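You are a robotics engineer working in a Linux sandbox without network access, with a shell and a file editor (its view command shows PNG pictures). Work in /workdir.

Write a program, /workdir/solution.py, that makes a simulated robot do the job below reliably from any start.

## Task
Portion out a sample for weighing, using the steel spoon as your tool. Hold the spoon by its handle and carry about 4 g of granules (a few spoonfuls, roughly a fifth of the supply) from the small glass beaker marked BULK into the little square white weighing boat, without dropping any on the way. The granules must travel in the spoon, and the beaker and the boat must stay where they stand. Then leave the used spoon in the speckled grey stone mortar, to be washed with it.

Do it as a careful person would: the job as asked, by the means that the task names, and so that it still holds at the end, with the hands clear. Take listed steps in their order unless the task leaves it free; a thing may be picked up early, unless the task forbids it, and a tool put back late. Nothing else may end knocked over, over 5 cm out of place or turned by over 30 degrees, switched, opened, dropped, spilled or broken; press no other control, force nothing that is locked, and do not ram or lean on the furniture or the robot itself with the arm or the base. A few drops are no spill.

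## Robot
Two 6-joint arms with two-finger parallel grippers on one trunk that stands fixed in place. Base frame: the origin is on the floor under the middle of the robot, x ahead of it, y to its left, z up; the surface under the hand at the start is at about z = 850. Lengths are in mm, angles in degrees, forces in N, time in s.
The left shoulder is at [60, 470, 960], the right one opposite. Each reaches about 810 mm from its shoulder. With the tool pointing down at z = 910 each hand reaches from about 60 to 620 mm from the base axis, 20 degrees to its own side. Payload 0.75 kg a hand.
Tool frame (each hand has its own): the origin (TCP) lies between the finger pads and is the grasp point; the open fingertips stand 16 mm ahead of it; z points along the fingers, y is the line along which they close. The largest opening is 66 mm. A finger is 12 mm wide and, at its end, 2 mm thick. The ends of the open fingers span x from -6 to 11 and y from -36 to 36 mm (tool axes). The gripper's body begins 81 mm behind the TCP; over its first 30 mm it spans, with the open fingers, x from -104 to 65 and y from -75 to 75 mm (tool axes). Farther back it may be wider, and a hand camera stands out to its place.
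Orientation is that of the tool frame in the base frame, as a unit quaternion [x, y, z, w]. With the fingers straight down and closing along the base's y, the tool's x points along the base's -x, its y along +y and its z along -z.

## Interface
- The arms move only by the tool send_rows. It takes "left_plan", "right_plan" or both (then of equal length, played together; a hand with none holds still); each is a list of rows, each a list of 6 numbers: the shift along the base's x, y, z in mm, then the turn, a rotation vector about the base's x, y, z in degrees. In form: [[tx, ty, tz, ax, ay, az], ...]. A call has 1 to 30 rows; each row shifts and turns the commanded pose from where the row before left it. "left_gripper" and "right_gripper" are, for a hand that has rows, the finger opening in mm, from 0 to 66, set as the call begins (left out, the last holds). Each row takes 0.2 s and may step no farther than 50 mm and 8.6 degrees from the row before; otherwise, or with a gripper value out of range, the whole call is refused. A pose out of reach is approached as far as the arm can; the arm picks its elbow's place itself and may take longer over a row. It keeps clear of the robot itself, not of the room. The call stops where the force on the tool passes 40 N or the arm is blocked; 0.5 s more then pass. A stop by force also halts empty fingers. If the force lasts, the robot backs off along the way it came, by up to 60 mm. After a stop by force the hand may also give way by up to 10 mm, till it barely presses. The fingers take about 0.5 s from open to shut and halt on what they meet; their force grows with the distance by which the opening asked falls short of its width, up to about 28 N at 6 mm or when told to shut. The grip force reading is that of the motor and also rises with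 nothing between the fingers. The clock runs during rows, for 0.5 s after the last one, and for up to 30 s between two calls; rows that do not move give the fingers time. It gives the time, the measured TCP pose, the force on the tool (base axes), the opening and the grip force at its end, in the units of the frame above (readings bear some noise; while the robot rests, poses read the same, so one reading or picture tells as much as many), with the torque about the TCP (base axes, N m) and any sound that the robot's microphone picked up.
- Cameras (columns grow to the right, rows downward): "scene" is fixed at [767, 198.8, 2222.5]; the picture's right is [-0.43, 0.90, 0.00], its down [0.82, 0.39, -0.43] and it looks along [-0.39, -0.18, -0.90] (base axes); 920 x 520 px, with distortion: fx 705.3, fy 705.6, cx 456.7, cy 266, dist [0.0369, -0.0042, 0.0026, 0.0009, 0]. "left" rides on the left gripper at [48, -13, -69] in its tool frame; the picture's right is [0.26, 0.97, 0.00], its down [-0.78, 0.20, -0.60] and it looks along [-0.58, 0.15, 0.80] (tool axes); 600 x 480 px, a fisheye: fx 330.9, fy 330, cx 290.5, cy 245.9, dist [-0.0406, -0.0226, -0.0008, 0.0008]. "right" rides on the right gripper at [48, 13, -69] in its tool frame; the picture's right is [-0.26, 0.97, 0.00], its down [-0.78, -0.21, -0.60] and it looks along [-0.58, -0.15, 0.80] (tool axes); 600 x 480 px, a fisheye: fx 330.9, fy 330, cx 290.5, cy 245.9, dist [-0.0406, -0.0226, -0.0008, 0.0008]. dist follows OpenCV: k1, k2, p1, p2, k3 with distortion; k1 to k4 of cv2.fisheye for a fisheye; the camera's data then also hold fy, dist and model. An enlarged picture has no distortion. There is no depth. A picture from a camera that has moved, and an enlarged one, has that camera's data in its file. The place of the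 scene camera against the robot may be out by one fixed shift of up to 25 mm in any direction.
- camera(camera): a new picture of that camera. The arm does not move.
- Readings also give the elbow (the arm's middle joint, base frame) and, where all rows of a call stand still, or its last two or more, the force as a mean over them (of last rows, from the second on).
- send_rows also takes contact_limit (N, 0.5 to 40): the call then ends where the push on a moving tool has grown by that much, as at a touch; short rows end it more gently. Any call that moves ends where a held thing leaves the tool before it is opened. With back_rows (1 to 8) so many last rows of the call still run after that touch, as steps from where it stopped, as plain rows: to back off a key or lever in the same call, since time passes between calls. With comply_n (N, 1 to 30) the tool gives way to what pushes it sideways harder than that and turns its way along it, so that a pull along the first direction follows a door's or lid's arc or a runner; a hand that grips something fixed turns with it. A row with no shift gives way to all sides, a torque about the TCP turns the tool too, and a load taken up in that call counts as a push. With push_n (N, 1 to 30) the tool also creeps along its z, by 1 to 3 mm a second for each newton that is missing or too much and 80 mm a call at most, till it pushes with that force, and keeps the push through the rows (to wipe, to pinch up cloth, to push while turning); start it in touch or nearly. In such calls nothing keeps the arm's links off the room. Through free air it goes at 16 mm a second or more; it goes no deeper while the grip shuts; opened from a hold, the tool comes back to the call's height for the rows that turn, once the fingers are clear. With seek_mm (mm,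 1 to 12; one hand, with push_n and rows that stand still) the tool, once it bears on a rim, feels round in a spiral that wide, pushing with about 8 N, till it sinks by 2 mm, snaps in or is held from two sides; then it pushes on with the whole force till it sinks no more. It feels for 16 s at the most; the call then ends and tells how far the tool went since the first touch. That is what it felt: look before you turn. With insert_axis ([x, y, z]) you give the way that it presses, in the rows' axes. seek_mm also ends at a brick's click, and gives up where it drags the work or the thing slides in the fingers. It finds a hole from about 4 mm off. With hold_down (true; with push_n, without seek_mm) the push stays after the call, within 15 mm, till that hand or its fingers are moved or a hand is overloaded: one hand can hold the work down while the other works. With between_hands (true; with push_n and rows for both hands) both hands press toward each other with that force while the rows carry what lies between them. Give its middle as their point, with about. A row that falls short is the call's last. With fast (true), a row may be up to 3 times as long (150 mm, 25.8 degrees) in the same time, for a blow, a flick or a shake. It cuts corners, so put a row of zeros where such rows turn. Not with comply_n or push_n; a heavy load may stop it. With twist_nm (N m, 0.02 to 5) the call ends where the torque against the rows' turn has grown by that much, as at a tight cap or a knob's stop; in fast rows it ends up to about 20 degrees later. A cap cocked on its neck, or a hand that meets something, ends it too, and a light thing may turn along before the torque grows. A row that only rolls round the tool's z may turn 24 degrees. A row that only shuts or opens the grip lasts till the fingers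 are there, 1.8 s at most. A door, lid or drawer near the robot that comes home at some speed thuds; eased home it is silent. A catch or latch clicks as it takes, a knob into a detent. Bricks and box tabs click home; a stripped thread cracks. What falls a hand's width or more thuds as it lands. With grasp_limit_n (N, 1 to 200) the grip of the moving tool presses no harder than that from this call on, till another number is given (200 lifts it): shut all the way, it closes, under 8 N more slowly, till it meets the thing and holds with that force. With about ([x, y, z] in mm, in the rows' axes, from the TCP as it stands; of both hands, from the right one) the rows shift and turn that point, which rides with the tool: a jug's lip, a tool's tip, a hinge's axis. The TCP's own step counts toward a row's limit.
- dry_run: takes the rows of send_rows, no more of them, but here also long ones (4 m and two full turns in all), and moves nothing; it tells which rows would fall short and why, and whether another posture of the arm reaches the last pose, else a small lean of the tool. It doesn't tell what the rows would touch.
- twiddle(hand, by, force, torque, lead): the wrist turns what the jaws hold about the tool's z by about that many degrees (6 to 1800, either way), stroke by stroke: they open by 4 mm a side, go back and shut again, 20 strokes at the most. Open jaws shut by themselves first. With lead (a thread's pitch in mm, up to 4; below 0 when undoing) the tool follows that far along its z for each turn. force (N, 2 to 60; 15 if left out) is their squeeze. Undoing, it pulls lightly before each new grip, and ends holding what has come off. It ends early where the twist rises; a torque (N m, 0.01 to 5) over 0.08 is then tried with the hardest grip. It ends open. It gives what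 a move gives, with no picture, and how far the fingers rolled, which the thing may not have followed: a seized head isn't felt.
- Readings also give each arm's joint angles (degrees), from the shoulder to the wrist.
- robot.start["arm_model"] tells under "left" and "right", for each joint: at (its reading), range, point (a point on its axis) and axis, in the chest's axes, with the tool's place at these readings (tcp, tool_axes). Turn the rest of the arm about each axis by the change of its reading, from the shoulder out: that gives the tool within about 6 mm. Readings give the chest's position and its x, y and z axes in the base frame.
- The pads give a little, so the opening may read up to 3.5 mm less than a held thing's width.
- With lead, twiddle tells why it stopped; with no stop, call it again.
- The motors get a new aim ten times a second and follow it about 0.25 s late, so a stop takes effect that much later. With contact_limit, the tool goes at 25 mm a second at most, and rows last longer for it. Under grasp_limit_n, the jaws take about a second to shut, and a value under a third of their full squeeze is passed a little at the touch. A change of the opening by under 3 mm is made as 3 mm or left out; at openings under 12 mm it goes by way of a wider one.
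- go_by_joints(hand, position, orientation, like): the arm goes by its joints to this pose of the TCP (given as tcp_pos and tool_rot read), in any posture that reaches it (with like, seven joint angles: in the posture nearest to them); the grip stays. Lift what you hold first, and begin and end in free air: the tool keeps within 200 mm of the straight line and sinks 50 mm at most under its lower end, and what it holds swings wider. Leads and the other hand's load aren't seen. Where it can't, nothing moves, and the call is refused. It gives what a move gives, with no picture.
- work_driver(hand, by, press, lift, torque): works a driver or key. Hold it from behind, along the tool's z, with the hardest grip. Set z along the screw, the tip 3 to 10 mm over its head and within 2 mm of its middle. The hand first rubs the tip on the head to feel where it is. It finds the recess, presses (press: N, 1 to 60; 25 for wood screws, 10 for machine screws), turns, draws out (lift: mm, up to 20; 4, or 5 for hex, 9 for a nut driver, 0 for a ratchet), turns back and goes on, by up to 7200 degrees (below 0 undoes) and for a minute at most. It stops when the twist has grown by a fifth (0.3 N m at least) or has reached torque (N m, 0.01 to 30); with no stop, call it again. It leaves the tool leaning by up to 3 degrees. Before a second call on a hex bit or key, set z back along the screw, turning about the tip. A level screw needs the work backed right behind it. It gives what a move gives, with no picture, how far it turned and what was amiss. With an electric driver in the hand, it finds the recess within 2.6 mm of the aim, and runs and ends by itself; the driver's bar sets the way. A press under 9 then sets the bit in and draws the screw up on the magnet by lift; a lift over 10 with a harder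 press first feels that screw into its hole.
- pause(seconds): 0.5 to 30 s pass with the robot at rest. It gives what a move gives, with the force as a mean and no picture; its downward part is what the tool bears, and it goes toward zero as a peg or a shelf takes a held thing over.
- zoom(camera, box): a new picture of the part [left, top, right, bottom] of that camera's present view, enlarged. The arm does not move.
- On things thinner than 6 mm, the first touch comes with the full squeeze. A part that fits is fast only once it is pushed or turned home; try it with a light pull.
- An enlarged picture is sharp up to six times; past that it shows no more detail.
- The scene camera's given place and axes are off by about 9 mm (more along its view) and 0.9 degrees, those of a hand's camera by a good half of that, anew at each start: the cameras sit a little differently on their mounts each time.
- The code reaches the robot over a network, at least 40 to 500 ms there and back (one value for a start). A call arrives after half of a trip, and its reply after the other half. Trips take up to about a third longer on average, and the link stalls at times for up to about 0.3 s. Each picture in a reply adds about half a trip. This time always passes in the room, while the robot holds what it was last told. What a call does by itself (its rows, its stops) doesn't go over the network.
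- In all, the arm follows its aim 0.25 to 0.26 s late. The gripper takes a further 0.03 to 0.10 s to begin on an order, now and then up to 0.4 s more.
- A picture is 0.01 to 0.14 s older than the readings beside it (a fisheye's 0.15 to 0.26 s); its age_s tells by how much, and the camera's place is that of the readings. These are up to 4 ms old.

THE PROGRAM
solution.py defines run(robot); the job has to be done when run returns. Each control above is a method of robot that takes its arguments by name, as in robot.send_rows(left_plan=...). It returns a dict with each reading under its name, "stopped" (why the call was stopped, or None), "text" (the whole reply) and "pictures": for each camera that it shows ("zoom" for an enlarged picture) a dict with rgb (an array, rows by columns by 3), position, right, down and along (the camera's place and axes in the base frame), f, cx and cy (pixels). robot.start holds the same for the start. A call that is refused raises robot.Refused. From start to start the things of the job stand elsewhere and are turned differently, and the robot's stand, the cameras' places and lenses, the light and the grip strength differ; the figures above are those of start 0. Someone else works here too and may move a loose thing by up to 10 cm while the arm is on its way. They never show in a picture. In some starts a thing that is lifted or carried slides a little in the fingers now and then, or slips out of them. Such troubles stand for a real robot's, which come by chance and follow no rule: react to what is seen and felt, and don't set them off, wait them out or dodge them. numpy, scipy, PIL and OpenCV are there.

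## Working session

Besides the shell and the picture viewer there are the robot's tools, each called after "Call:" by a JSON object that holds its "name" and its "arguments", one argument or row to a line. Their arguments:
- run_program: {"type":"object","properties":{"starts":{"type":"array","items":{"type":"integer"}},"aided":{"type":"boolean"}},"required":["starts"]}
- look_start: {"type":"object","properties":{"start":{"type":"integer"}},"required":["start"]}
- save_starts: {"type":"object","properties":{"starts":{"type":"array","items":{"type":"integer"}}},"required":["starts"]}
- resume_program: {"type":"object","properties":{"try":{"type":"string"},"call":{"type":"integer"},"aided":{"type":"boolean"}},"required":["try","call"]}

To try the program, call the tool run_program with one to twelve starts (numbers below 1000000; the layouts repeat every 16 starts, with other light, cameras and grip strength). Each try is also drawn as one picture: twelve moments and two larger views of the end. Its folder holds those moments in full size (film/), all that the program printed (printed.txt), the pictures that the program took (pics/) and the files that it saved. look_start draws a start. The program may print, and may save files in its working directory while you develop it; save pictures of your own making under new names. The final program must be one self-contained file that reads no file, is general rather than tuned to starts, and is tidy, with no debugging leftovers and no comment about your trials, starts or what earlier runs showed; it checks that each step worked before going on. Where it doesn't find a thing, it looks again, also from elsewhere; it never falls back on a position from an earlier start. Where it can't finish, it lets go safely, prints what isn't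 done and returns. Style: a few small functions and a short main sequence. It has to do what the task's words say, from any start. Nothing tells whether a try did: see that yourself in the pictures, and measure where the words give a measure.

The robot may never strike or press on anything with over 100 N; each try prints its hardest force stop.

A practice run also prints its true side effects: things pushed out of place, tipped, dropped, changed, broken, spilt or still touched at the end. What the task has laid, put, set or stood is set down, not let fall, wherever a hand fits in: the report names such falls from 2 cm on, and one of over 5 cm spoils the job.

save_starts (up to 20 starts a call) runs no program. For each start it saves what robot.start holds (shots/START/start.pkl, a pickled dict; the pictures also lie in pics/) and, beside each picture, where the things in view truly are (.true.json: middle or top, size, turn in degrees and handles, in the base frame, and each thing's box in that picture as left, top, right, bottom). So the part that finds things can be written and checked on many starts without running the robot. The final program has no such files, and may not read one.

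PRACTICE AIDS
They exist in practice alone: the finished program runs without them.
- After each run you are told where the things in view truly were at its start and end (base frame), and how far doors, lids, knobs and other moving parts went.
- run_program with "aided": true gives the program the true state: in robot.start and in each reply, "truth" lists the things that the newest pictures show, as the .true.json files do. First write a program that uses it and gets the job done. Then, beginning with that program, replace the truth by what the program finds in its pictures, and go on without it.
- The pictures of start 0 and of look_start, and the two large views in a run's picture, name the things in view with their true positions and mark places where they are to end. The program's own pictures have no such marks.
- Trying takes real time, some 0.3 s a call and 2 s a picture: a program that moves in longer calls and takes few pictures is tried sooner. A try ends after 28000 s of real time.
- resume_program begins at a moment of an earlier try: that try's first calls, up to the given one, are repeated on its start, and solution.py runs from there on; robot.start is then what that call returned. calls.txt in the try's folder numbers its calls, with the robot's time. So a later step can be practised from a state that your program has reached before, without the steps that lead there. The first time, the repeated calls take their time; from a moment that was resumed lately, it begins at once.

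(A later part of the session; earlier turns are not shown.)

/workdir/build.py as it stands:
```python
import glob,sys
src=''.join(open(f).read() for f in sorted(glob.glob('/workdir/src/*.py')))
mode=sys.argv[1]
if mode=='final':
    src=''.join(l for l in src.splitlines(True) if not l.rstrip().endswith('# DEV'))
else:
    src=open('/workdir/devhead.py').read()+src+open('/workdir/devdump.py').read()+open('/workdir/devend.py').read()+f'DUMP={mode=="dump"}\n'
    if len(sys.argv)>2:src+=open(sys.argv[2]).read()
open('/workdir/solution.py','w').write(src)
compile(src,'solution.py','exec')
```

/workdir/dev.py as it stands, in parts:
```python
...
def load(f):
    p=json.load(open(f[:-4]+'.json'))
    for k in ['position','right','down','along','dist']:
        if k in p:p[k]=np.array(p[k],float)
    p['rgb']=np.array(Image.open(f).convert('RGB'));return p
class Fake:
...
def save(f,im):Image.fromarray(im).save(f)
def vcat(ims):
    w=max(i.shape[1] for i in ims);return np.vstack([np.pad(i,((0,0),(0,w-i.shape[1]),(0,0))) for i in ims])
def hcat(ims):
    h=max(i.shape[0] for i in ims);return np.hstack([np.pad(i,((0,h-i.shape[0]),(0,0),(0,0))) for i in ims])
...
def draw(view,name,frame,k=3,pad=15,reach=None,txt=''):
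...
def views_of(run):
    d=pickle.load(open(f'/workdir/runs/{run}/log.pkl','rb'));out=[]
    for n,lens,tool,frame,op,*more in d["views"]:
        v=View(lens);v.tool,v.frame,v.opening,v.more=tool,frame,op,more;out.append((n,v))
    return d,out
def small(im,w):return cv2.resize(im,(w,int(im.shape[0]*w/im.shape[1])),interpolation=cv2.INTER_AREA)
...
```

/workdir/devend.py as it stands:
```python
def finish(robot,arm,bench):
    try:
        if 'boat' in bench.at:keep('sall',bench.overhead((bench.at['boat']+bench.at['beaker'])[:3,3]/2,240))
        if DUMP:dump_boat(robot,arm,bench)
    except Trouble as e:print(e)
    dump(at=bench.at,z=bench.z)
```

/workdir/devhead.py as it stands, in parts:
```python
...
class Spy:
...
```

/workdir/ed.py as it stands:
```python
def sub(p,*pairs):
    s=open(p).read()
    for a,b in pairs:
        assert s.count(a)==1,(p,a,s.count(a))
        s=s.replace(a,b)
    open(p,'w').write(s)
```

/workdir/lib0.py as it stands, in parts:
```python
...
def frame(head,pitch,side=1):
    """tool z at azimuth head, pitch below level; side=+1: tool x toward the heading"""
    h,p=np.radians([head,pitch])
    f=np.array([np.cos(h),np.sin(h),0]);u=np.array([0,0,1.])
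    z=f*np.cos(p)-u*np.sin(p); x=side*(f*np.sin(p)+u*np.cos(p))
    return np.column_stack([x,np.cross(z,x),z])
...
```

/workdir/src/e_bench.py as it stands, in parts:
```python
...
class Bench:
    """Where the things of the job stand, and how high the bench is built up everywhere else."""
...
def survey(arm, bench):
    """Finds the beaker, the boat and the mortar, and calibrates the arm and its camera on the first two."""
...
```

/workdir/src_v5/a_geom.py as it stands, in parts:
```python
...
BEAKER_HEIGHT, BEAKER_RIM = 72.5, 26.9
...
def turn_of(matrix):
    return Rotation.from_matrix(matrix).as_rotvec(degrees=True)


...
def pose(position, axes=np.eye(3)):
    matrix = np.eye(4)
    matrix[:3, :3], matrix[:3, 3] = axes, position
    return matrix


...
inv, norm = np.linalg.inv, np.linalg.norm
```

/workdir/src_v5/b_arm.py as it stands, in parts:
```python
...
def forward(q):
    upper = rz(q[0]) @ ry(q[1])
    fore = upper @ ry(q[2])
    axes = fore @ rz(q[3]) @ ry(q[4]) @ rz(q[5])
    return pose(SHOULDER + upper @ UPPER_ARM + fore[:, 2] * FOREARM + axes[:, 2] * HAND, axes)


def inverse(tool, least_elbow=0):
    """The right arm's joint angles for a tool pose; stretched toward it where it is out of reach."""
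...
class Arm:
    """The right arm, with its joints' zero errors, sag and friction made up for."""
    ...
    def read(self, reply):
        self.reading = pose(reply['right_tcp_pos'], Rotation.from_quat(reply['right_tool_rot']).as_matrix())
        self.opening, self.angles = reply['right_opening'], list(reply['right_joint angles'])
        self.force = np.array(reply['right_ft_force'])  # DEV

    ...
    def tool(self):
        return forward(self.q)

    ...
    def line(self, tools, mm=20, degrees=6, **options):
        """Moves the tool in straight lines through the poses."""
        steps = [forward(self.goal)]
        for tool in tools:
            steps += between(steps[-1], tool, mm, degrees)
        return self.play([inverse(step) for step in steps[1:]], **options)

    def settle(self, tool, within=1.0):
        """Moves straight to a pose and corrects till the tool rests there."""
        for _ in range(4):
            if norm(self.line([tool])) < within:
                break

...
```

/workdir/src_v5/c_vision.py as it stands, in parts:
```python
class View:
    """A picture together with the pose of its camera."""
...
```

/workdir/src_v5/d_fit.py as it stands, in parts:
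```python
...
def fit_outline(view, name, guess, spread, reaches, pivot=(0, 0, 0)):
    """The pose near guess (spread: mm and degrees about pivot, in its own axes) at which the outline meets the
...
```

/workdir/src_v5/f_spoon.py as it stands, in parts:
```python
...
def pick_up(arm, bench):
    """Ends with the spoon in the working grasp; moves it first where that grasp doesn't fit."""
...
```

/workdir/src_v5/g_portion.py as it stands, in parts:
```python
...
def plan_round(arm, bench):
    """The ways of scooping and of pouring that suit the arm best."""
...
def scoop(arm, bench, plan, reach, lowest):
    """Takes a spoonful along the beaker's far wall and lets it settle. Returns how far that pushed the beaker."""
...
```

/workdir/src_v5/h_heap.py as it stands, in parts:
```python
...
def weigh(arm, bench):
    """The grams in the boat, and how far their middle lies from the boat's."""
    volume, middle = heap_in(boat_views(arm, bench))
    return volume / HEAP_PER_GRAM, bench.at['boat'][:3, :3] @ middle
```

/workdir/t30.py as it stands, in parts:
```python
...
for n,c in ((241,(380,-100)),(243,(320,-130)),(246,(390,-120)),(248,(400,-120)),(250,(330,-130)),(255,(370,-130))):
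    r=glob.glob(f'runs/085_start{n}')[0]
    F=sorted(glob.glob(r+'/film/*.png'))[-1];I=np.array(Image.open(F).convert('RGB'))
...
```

View /workdir/v/a.png

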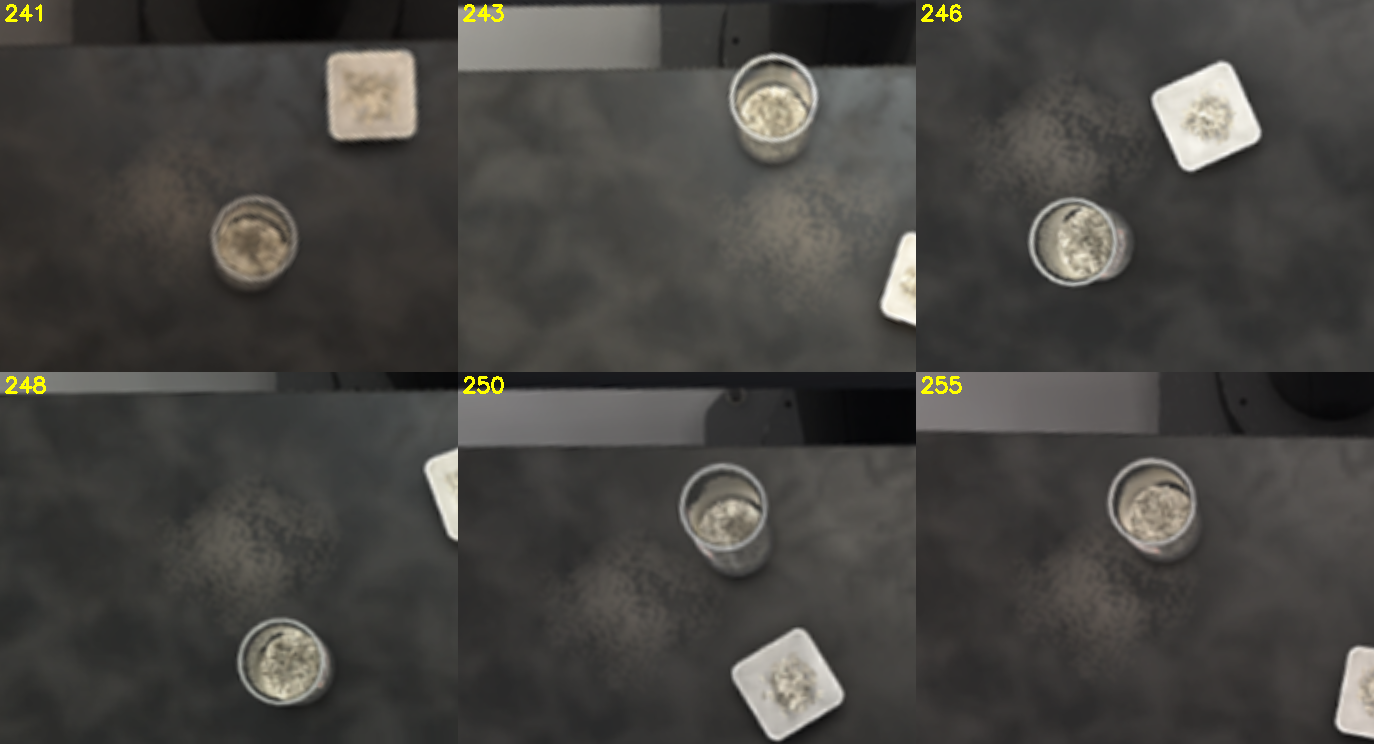

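View /workdir/v/b.png

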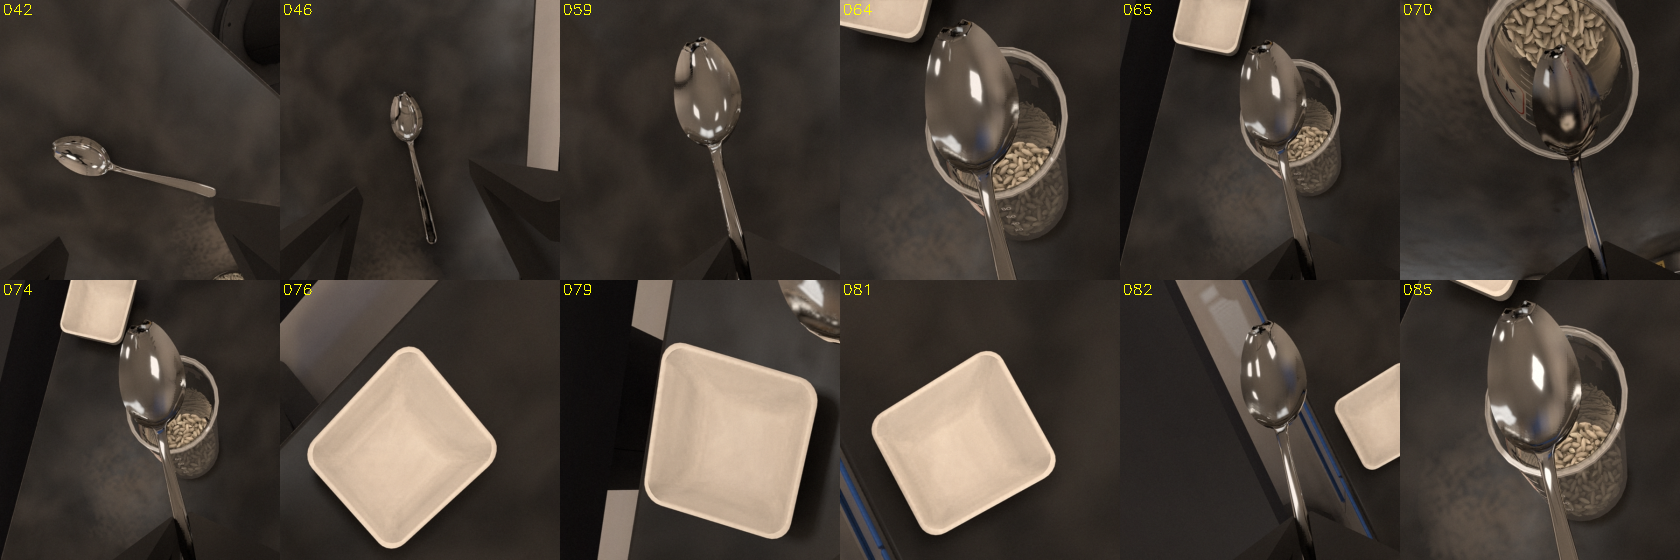

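```bash
cd /workdir && cat devhead.py | head -50; cat > exp18.py <<'E'
def run(robot):
    robot = Spy(robot)
    arm, bench = Arm(robot), Bench(robot)
    survey(arm, bench)
    weigh(arm, bench)
    pick_up(arm, bench)
    scooping, pouring = plan_round(arm, bench)
    try:
        scoop(arm, bench, scooping, 22, 8)
    except Trouble as t:
        print(t)
    finish(robot, arm, bench)
E
python build.py dev exp18.py
```

```text
import pickle as _pk, numpy as _np, time as _time
_np.set_printoptions(precision=1, suppress=True, linewidth=200)
LOG = []; KEEP = []; LAST = {}
def say(*a):
    with open('say.txt','a') as f: print(LAST.get('n',0), *a, file=f)
def thing(name):
    return LAST.get(name)
def true_spoon():
    t = thing('spoon')
    return '' if t is None else f"| true {[int(c) for c in t['centre']]} {t['yaw']} {t['tilt']}"
def angles(F):
    return Rotation.from_matrix(F[:3, :3]).as_euler('ZYX', degrees=True)
class Spy:
    def __init__(s, r): s._r = r; s.start = r.start; s.Refused = r.Refused; s._note(r.start)
    def _note(s, out):
        for t in out.get('truth', []):
            for k in ('spoon', 'beaker', 'boat', 'mortar'):
                if k in t['name']: LAST[k] = t
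        return out
    def __getattr__(s, k):
        def call(**kw):
            LAST['n'] = LAST.get('n', 0) + 1
            return s._note(getattr(s._r, k)(**kw))
        return call
def dump(**kw): _pk.dump(dict(views=KEEP, log=LOG, **kw), open('log.pkl', 'wb'))
def keep(n, v, *m): KEEP.append((n, v.lens, v.tool, v.frame, getattr(v, 'opening', 0), *m))
```

Call:
{"name": "run_program", "arguments": {
  "starts": [241],
  "aided": true
}}

```text
start 241: the program ran to its end; ended at 165 s after 96 calls; force stops 0; side effects: scoop is still touched; picture: runs/086_start241/film.png
truly, at the start (base frame, mm): sampling spoon middle [345.0, -227.0, 857.0], turned -76.0 degrees; beaker middle [406.0, -67.0, 886.0], turned -26.0 degrees; weighing boat middle [291.0, 24.0, 858.0], turned -179.0 degrees; mortar middle [310.0, 231.0, 895.0], turned -164.0 degrees; granulate jar cap middle [548.0, -400.0, 927.0], turned -96.0 degrees
truly, at the end (base frame, mm): sampling spoon middle [437.0, -122.0, 951.0], turned 121.0 degrees; beaker middle [406.0, -67.0, 886.0], turned -26.0 degrees; weighing boat middle [291.0, 24.0, 858.0], turned -179.0 degrees; mortar middle [310.0, 231.0, 895.0], turned -164.0 degrees; granulate jar middle [548.0, -400.0, 891.0], turned -96.0 degrees; test sieve middle [728.0, -116.0, 867.0], turned -90.0 degrees; test sieve middle [728.0, -246.0, 867.0], turned -90.0 degrees; test sieve middle [728.0, 14.0, 867.0], turned -90.0 degrees; bench towel middle [371.0, 798.0, 851.0], its own corners [[250.0, 949.0, 852.0], [258.0, 651.0, 852.0], [482.0, 652.0, 851.0], [473.0, 949.0, 851.0]], 100% lying open; blister pouch middle [578.0, 620.0, 854.0], turned -96.0 degrees; blister pouch middle [578.0, 730.0, 854.0],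 turned -91.0 degrees; funnel middle [728.0, 184.0, 912.0], turned -90.0 degrees
truly, parts that move: prep bench fourth drawer slides from 0 (shut) to 380 (open) mm: 0 at the start, 0 to 0 on the way, 0 at the end
```

```bash
cd /workdir && cat runs/086_start241/printed.txt; cut -c1-190 runs/086_start241/say.txt; cat > t31.py <<'E'
exec(open('dev.py').read())
d,V=views_of('086_start241');V=[v for n,v in V if n=='beaker']
save('v/a.png',hcat([small(draw(v,'beaker',v.more[0],k=2,reach=3),600) for v in V]))
E
python t31.py; echo; grep -h " beaker \[" runs/072_*/say.txt runs/059_*/say.txt | sed 's/.*\] //; s/ None//' | sort -n | awk '{a[NR]=$1} END{print NR, a[1],a[2],a[3],a[4],a[5],a[int(NR*.05)],a[int(NR*.25)],a[int(NR*.5)]}'
```

```text
22 calibration 18 [ 0.   0.1 -0.4 -3.4 -0.8  1.5] [ 4.5  2.6 -4.1] [416.7 -76.2 923.1] [303.4  17.2 866.6] 0.7
25 boat [-0.3  0.1 -1.2] 0.96 [291.0, 24.0, 858.0]
27 boat [ 1.4 -0.   0. ] 0.97 [291.0, 24.0, 858.0]
29 boat [-1.5 -0.6 -0.1] 1.0 [291.0, 24.0, 858.0]
34 lying [ 353.4 -235.8  860. ] [-76.9  -0.   -2.3] 0.94 | true [345, -227, 857] -76.0 0
37 lying [ 359.8 -250.2  859.4] [53.8 -0.3 19.8] 0.23 | true [396, -256, 857] -76.0 13
42 lying [ 404.6 -266.3  859.7] [-76.9  -0.6 -14.8] 0.93 | true [396, -256, 857] -76.0 13
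45 lying [ 403.7 -266.7  859.7] [-76.7   0.  -14.1] 0.94 | true [396, -256, 857] -76.0 13
50 touch 0 [ 0.  -0.3  1.1] None [-3.  -3.6  7.2]
51 shut (90, 0, 0) 6.0 [ 0.3 -0.1  0.4] | true [394, -257, 857] -76.0 11
60 touch -2 [ 0.7  0.7 -0.6] None [ 6.2  2.7 11.3]
66 lying [ 463.8 -339.9  860. ] [-80.6  -0.   -1.7] 0.94 | true [458, -328, 857] -80.0 0
72 touch -1 [ 0.2 -0.1  0.2] None [-0.6 -0.3  7.8]
73 shut (54, 0, 0) 6.2 [0.3 0.1 0.1] | true [457, -328, 857] -79.0 0
76 held 1 0.97 open 6.2 pinch [ 2.  -0.6 13.6] [-0.  -1.  -0.6] mid [ 463.1 -341.1  915.9] [-80.7  -1.   -1.4] | true [457, -329, 916] -79.0 0
76 plan (140, -20) (120, 0, 80, -90) [14.6 15.9 16.7] 24 71
79 beaker [ 0.1 -0.1  0.2] 0.75 [406.0, -67.0, 886.0]
80 held 0 0.64 open 6.2 pinch [ 2.  -0.5 13.6] [-0.3 -0.8  0.2] mid [ 444.1 -124.8  951. ] [119.9   0.3   0.9] | true [436, -117, 951] 122.0 3
85 beaker [-0.1  0.4  0. ] 0.97 [406.0, -67.0, 886.0]
91 misses [-0.2 -0.2  1.6] [-0.4 -1.5  2.5] [-0.3  0.3 -0.4] [-0.5  0.2  1.3] [ 0.6  1.3 -1.1] [-0.7 -0.3 -0. ]
95 beaker [ 0.  -0.3  0.2] 0.74 [406.0, -67.0, 886.0]

288 0.68 0.68 0.69 0.69 0.69 0.71 0.73 0.75
```

View /workdir/v/a.png

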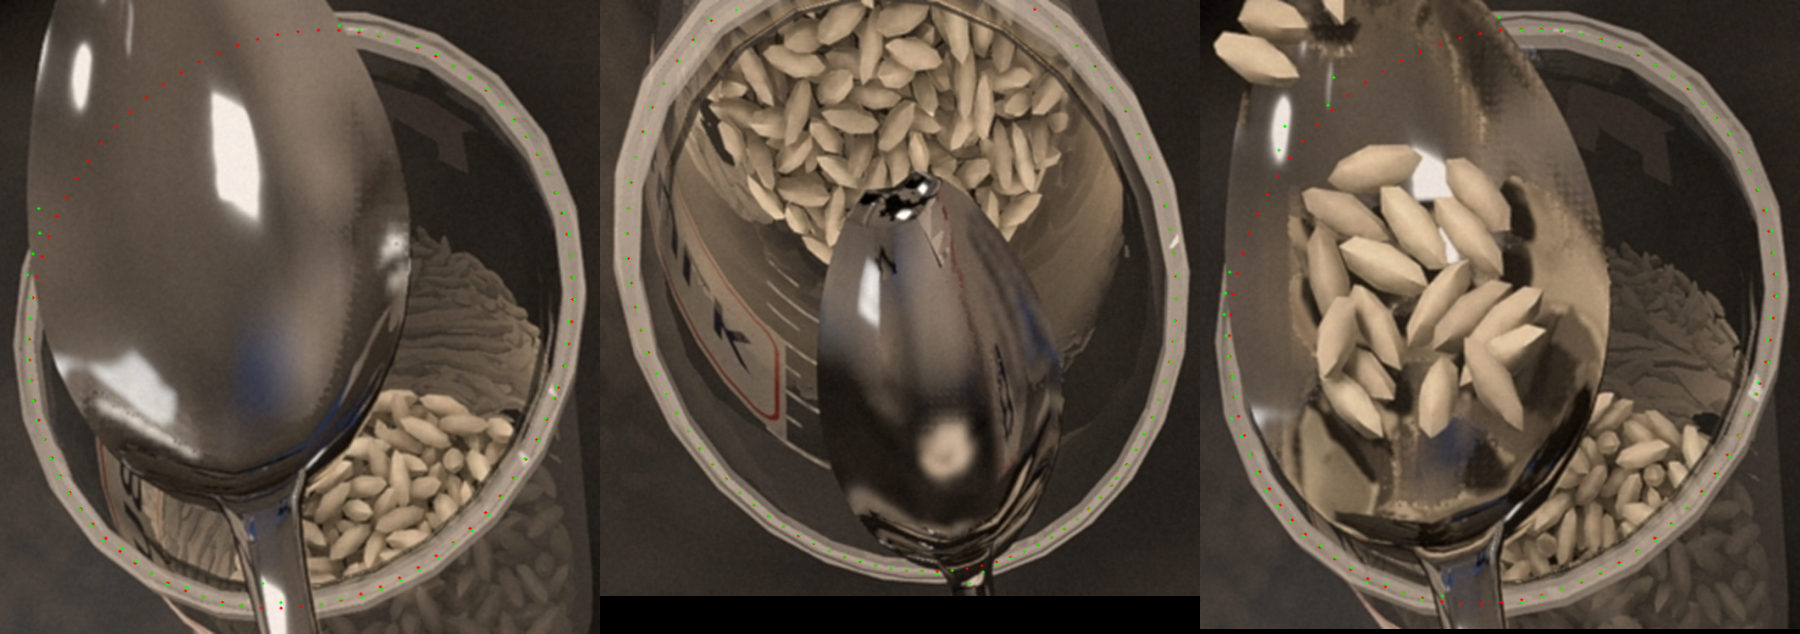

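```bash
cd /workdir && cat > t32.py <<'E'
exec(open('dev.py').read())
d,V=views_of('086_start241');print([k for k in d]);B=[v for n,v in V if n=='beaker']
arm=Arm(Fake(0));v=B[0];mount=inv(v.tool)@v.frame
S=load('runs/085_start241/pics/000_right.png');
# given mount is the same for the start
import pickle
zero=d.get('zero',np.array([0,.1,-.4,-3.4,-.8,1.5]))
gm=inv(forward(inverse(v.tool)-zero))@v.given
def orig(n):
    w=View(load(f'runs/085_start241/pics/{n}_zoom.png'));w.opening=6.2
    w.tool=forward(inverse(w.given@inv(gm))+zero);w.frame=w.tool@mount;return w
ims=[];g=B[0].more[0]
for n in ('064','070','085'):
    w=orig(n)
    f,s=fit_outline(w,'beaker',g,[6,6,.2,.1,.1,5],(8,5,3,1.5,1));print(n,(f-g)[:3,3],s,w.tool[:3,3])
    ims.append(small(draw(w,'beaker',f,k=2,reach=3),500))
    fails=[]
    for dx,dy in product(range(-6,7,2),repeat=2):
        f2,s2=fit_outline(w,'beaker',pose([dx,dy,0])@f,[6,6,.2,.1,.1,5],(8,5,3,1.5,1));fails.append((s2,norm((f2-f)[:2,3])))
    print(np.array(fails)[:,0].reshape(7,7));print(np.array(fails)[:,1].reshape(7,7).round(1))
save('v/a.png',hcat(ims))
E
python t32.py
```

```text
['views', 'log', 'at', 'z']
064 [0.1  0.19 0.12] 0.7294117647058823 [ 458.78 -152.02  959.28]
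[[0.73 0.74 0.74 0.74 0.74 0.74 0.74]
 [0.74 0.74 0.74 0.74 0.73 0.74 0.73]
 [0.74 0.73 0.73 0.74 0.74 0.73 0.73]
 [0.74 0.74 0.74 0.74 0.73 0.74 0.74]
 [0.73 0.73 0.74 0.74 0.74 0.74 0.74]
 [0.74 0.74 0.74 0.74 0.74 0.74 0.74]
 [0.74 0.74 0.74 0.74 0.74 0.74 0.74]]
[[0.1 0.1 0.1 0.  0.  0.  0. ]
 [0.1 0.1 0.1 0.  0.1 0.  0. ]
 [0.1 0.1 0.1 0.1 0.  0.  0. ]
 [0.1 0.1 0.1 0.1 0.1 0.  0. ]
 [0.1 0.1 0.1 0.1 0.1 0.1 0. ]
 [0.1 0.1 0.1 0.1 0.1 0.1 0. ]
 [0.1 0.1 0.1 0.1 0.1 0.1 0.1]]
070 [ 0.2  -1.67  0.19] 0.410958904109589 [438.91 -96.61 992.63]
[[0.49 0.94 0.94 0.74 0.61 0.73 0.93]
 [0.93 0.93 0.93 0.94 0.76 0.68 0.74]
 [0.8  0.92 0.93 0.93 0.92 0.65 0.77]
 [0.49 0.5  0.52 0.93 0.93 0.74 0.78]
 [0.49 0.47 0.49 0.57 0.76 0.55 0.57]
 [0.49 0.49 0.45 0.49 0.47 0.57 0.52]
 [0.49 0.49 0.49 0.5  0.49 0.49 0.5 ]]
[[0.9 2.1 2.1 1.7 1.8 1.7 2.1]
 [2.1 2.1 2.  2.2 1.8 1.7 1.7]
 [1.7 2.  2.  2.1 2.1 1.7 1.8]
 [1.8 1.9 1.9 2.1 2.1 1.8 1.8]
 [1.8 1.9 1.9 1.9 1.7 1.9 1.8]
 [1.9 1.9 1.9 1.8 1.9 1.9 1.9]
 [1.9 1.9 1.9 1.8 1.8 1.9 1.9]]
085 [-0.27  0.06  0.1 ] 0.7176470588235294 [ 471.78 -144.48  957.84]
[[0.72 0.72 0.72 0.72 0.72 0.72 0.72]
 [0.72 0.72 0.72 0.72 0.72 0.72 0.72]
 [0.72 0.72 0.72 0.72 0.72 0.72 0.72]
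 [0.72 0.72 0.72 0.72 0.72 0.72 0.72]
 [0.72 0.72 0.72 0.72 0.72 0.72 0.72]
 [0.72 0.72 0.72 0.72 0.72 0.72 0.72]
 [0.72 0.72 0.72 0.72 0.72 0.72 0.72]]
[[0.1 0.1 0.1 0.1 0.1 0.  0. ]
 [0.1 0.1 0.1 0.1 0.1 0.1 0. ]
 [0.1 0.1 0.1 0.1 0.1 0.1 0.1]
 [0.1 0.1 0.1 0.1 0.1 0.1 0.1]
 [0.1 0.1 0.1 0.1 0.1 0.1 0.1]
 [0.1 0.1 0.1 0.1 0.1 0.1 0.1]
 [0.1 0.1 0.1 0.1 0.1 0.1 0.1]]
```

```bash
cd /workdir && cat > t33.py <<'E'
exec(open('t32.py').read().split("ims=[]")[0])
g=B[0].more[0];w=orig('070');ims=[]
for R in ((8,),(8,5),(8,5,3),(8,5,3,1.5),(8,5,3,1.5,1),(8,5,3,1.5,1,1),(8,5,3,2,1.5,1),(5,3,1.5,1)):
    f,s=fit_outline(w,'beaker',g,[6,6,.2,.1,.1,5],R);print(R,(f-g)[:3,3],turn_of((inv(g)@f)[:3,:3]),round(s,2))
    if R in((8,),(8,5,3),(8,5,3,1.5,1)):ims.append(small(draw(w,'beaker',f,k=2,reach=R[-1]),500))
save('v/a.png',hcat(ims))
E
python t33.py
```

```text
['views', 'log', 'at', 'z']
(8,) [ 0.87 -0.98  0.08] [-0.01 -0.    0.02] 0.97
(8, 5) [ 0.41 -0.96  0.16] [-0.01 -0.01 -0.08] 0.6
(8, 5, 3) [ 0.27 -1.42  0.24] [-0.01 -0.01 -0.19] 0.47
(8, 5, 3, 1.5) [ 0.24 -1.38  0.55] [-0.01 -0.02 -0.21] 0.44
(8, 5, 3, 1.5, 1) [ 0.2  -1.67  0.19] [-0.01 -0.03 -0.17] 0.41
(8, 5, 3, 1.5, 1, 1) [ 0.19 -1.73  0.16] [-0.01 -0.03 -0.13] 0.42
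(8, 5, 3, 2, 1.5, 1) [0.   0.45 3.32] [ 0.   -0.03 -0.02] 0.93
(5, 3, 1.5, 1) [ 0.23 -1.71  0.19] [-0.01 -0.03 -0.09] 0.44
```

View /workdir/v/a.png

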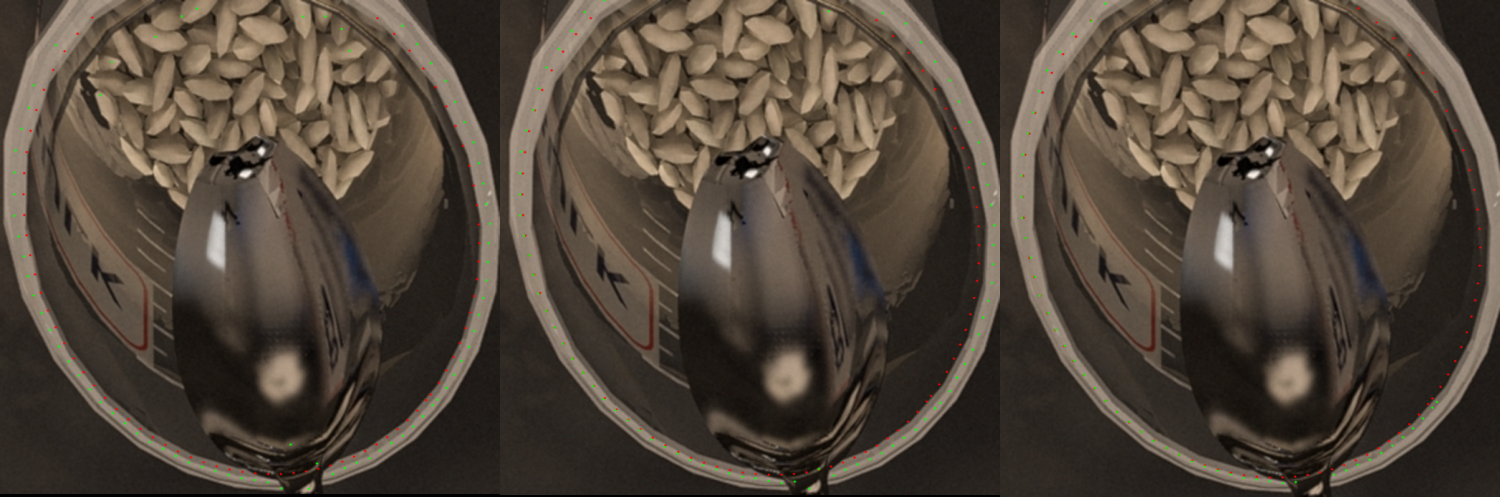

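```bash
cd /workdir && sed -n 52,66p runs/085_start241/calls.txt; cat > t34.py <<'E'
exec(open('t32.py').read().split("ims=[]")[0])
g=B[0].more[0]
Z=sorted(glob.glob('runs/085_start241/pics/*zoom.png'))
for name,w in [('replay',B[1])]+[(os.path.basename(z)[:3],None) for z in Z]:
    if w is None:
        if load(f'runs/085_start241/pics/{name}_zoom.png')['position'][2]>1500:continue
        w=orig(name)
    if norm(w.tool[:3,3]-B[1].tool[:3,3])>25 or norm(turn_of(w.tool[:3,:3].T@B[1].tool[:3,:3]))>45:continue
    f,s=fit_outline(w,'beaker',g,[6,6,4,.1,.1,5],(8,5,3,1.5,1));print(name,w.tool[:3,3],(f-g)[:3,3],round(s,2),w.lens.get('age_s'))
for r in sorted(glob.glob('runs/072_*')+glob.glob('runs/059_*')):
    d,V=views_of(os.path.basename(r));out=[]
    for n,v in V:
        if n=='beaker' and norm(v.frame[:3,3]-v.more[0][:3,3])<112:
            f,s=fit_outline(v,'beaker',v.more[0],[6,6,4,.1,.1,5],(3,1.5,1));out.append(f[2,3]-d['z']-BEAKER_HEIGHT)
    print(r[5:],np.array(out).round(1))
E
python t34.py
```

```text
52 93.0 s zoom
53 97.5 s send_rows
54 98.5 s send_rows
55 99.4 s send_rows
56 99.5 s zoom
57 103.8 s send_rows
58 105.2 s send_rows
59 105.4 s zoom
60 108.4 s send_rows
61 108.5 s zoom
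62 111.5 s send_rows
63 111.7 s zoom
64 116.1 s send_rows
65 116.3 s zoom
66 116.8 s zoom
['views', 'log', 'at', 'z']
replay [439.43 -96.05 989.52] [-0.1   0.39  0.03] 0.97 0.242
070 [438.91 -96.61 992.63] [-0.06  0.75  3.84] 0.96 0.229
093 [ 436.19 -100.56  991.24] [-0.78  0.19 -2.23] 0.9 0.245
132 [ 435.08 -100.93  990.17] [-1.05 -0.21 -0.11] 0.93 0.246
172 [ 434.23 -101.95  990.87] [-1.98  0.07 -0.43] 0.88 0.252
208 [ 433.9  -101.33  988.94] [-2.21 -0.17 -0.25] 0.95 0.234
242 [ 427.44 -105.07  989.76] [-3.26 -0.5  -0.67] 0.92 0.232
059_start140 [0.5 0.4 0.2 0.4]
059_start141 [0.]
059_start142 [0.5 0.6 0.7]
059_start143 [ 0.2  0.4  0.2  0.3  0.6 -0. ]
059_start144 [0.4 0.7 0.3 0.5 0.4]
059_start145 []
059_start146 []
059_start147 [ 0.3  0.1 -0.2  0. ]
072_start130 [0.7 0.4]
072_start143 [0.3 0.9 0.1 0.5]
072_start146 []
072_start148 [ 0.5  0.1 -0.4  0.3]
072_start149 [0.6 0.3 0.4 0.3]
072_start150 []
072_start151 []
072_start153 [-0.2]
072_start154 [0.5 0.2 0.3 0.2]
072_start156 []
072_start157 [ 0.2  1.2  0.1 -0.1]
072_start161 [0.2 0.  0.1 0.1]
```

```bash
cd /workdir && cat > t35.py <<'E'
exec(open('dev.py').read())
ims=[]
for n,k in ((241,4),(242,4),(245,4),(248,5),(249,3)):
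    r=f'runs/085_start{n}';C=[l.split() for l in open(r+'/calls.txt')]
    Z=sorted(glob.glob(r+'/pics/*zoom.png'));P=[load(z) for z in Z]
    zi=[i for i,c in enumerate(C) if c[3:]==['zoom']]
    assert len(zi)==len(Z),(len(zi),len(Z))
    after=[j for j in range(1,len(zi)) if zi[j]-zi[j-1]>=9 and P[j]['position'][2]<1500 and zi[j+1]-zi[j]<=4 and zi[j+2]-zi[j+1]==1 and zi[j-1]-zi[j-2]>=3 and zi[j-2]-zi[j-3]==1]
    print(n,len(after));j=after[k-1]
    ims.append(vcat([cv2.putText(cv2.resize(P[i]['rgb'],(300,300),interpolation=cv2.INTER_AREA),f'{n} {os.path.basename(Z[i])[:3]}',(2,14),0,.5,(255,255,0)) for i in (j,j+1)]))
save('v/a.png',hcat(ims))
E
python t35.py
```

```text
241 5
242 5
245 5
248 6
249 5
```

View /workdir/v/a.png

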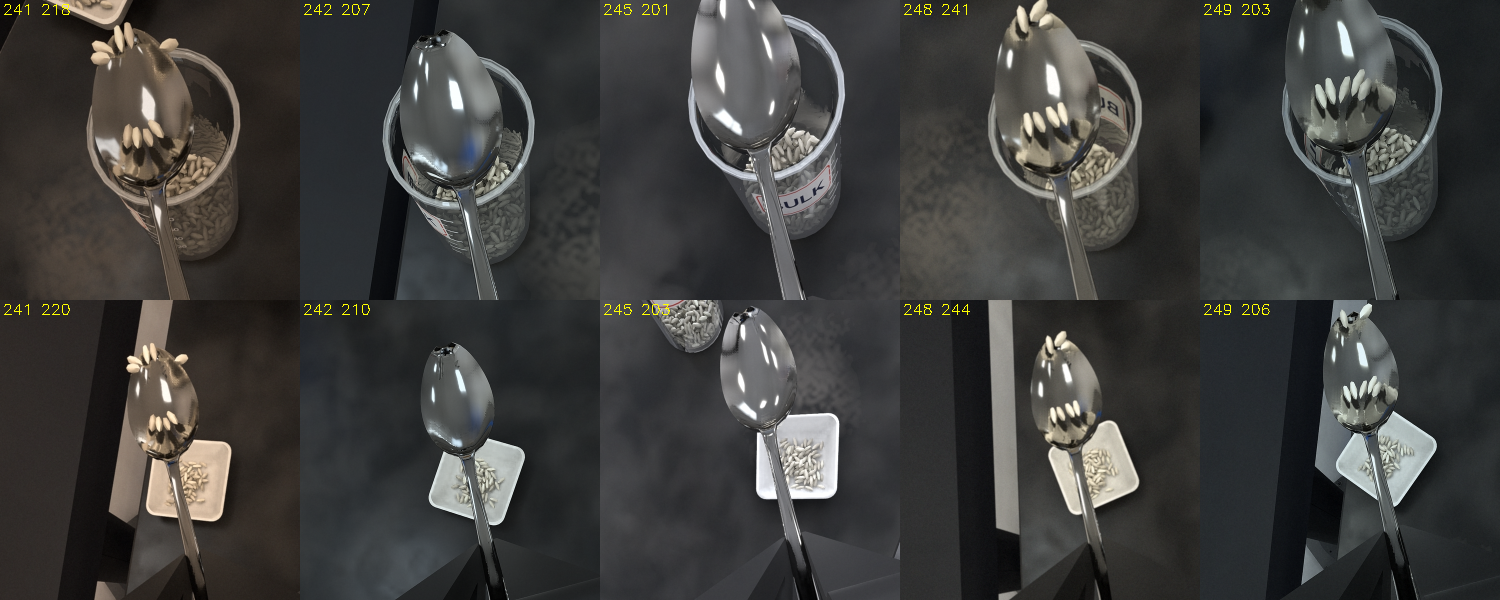

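```bash
cd /workdir && python - <<'E'
from ed import sub
sub('src/b_arm.py',("if norm(self.line([tool])) < within:","if norm(self.line([tool], rest=2)) < within:"))
E
python build.py final && cp solution.py final_v6.py && cp -r src src_v6 && diff final_v5.py final_v6.py; awk 'length>120' solution.py
```

```text
220c220
<             if norm(self.line([tool])) < within:
---
>             if norm(self.line([tool], rest=2)) < within:
```

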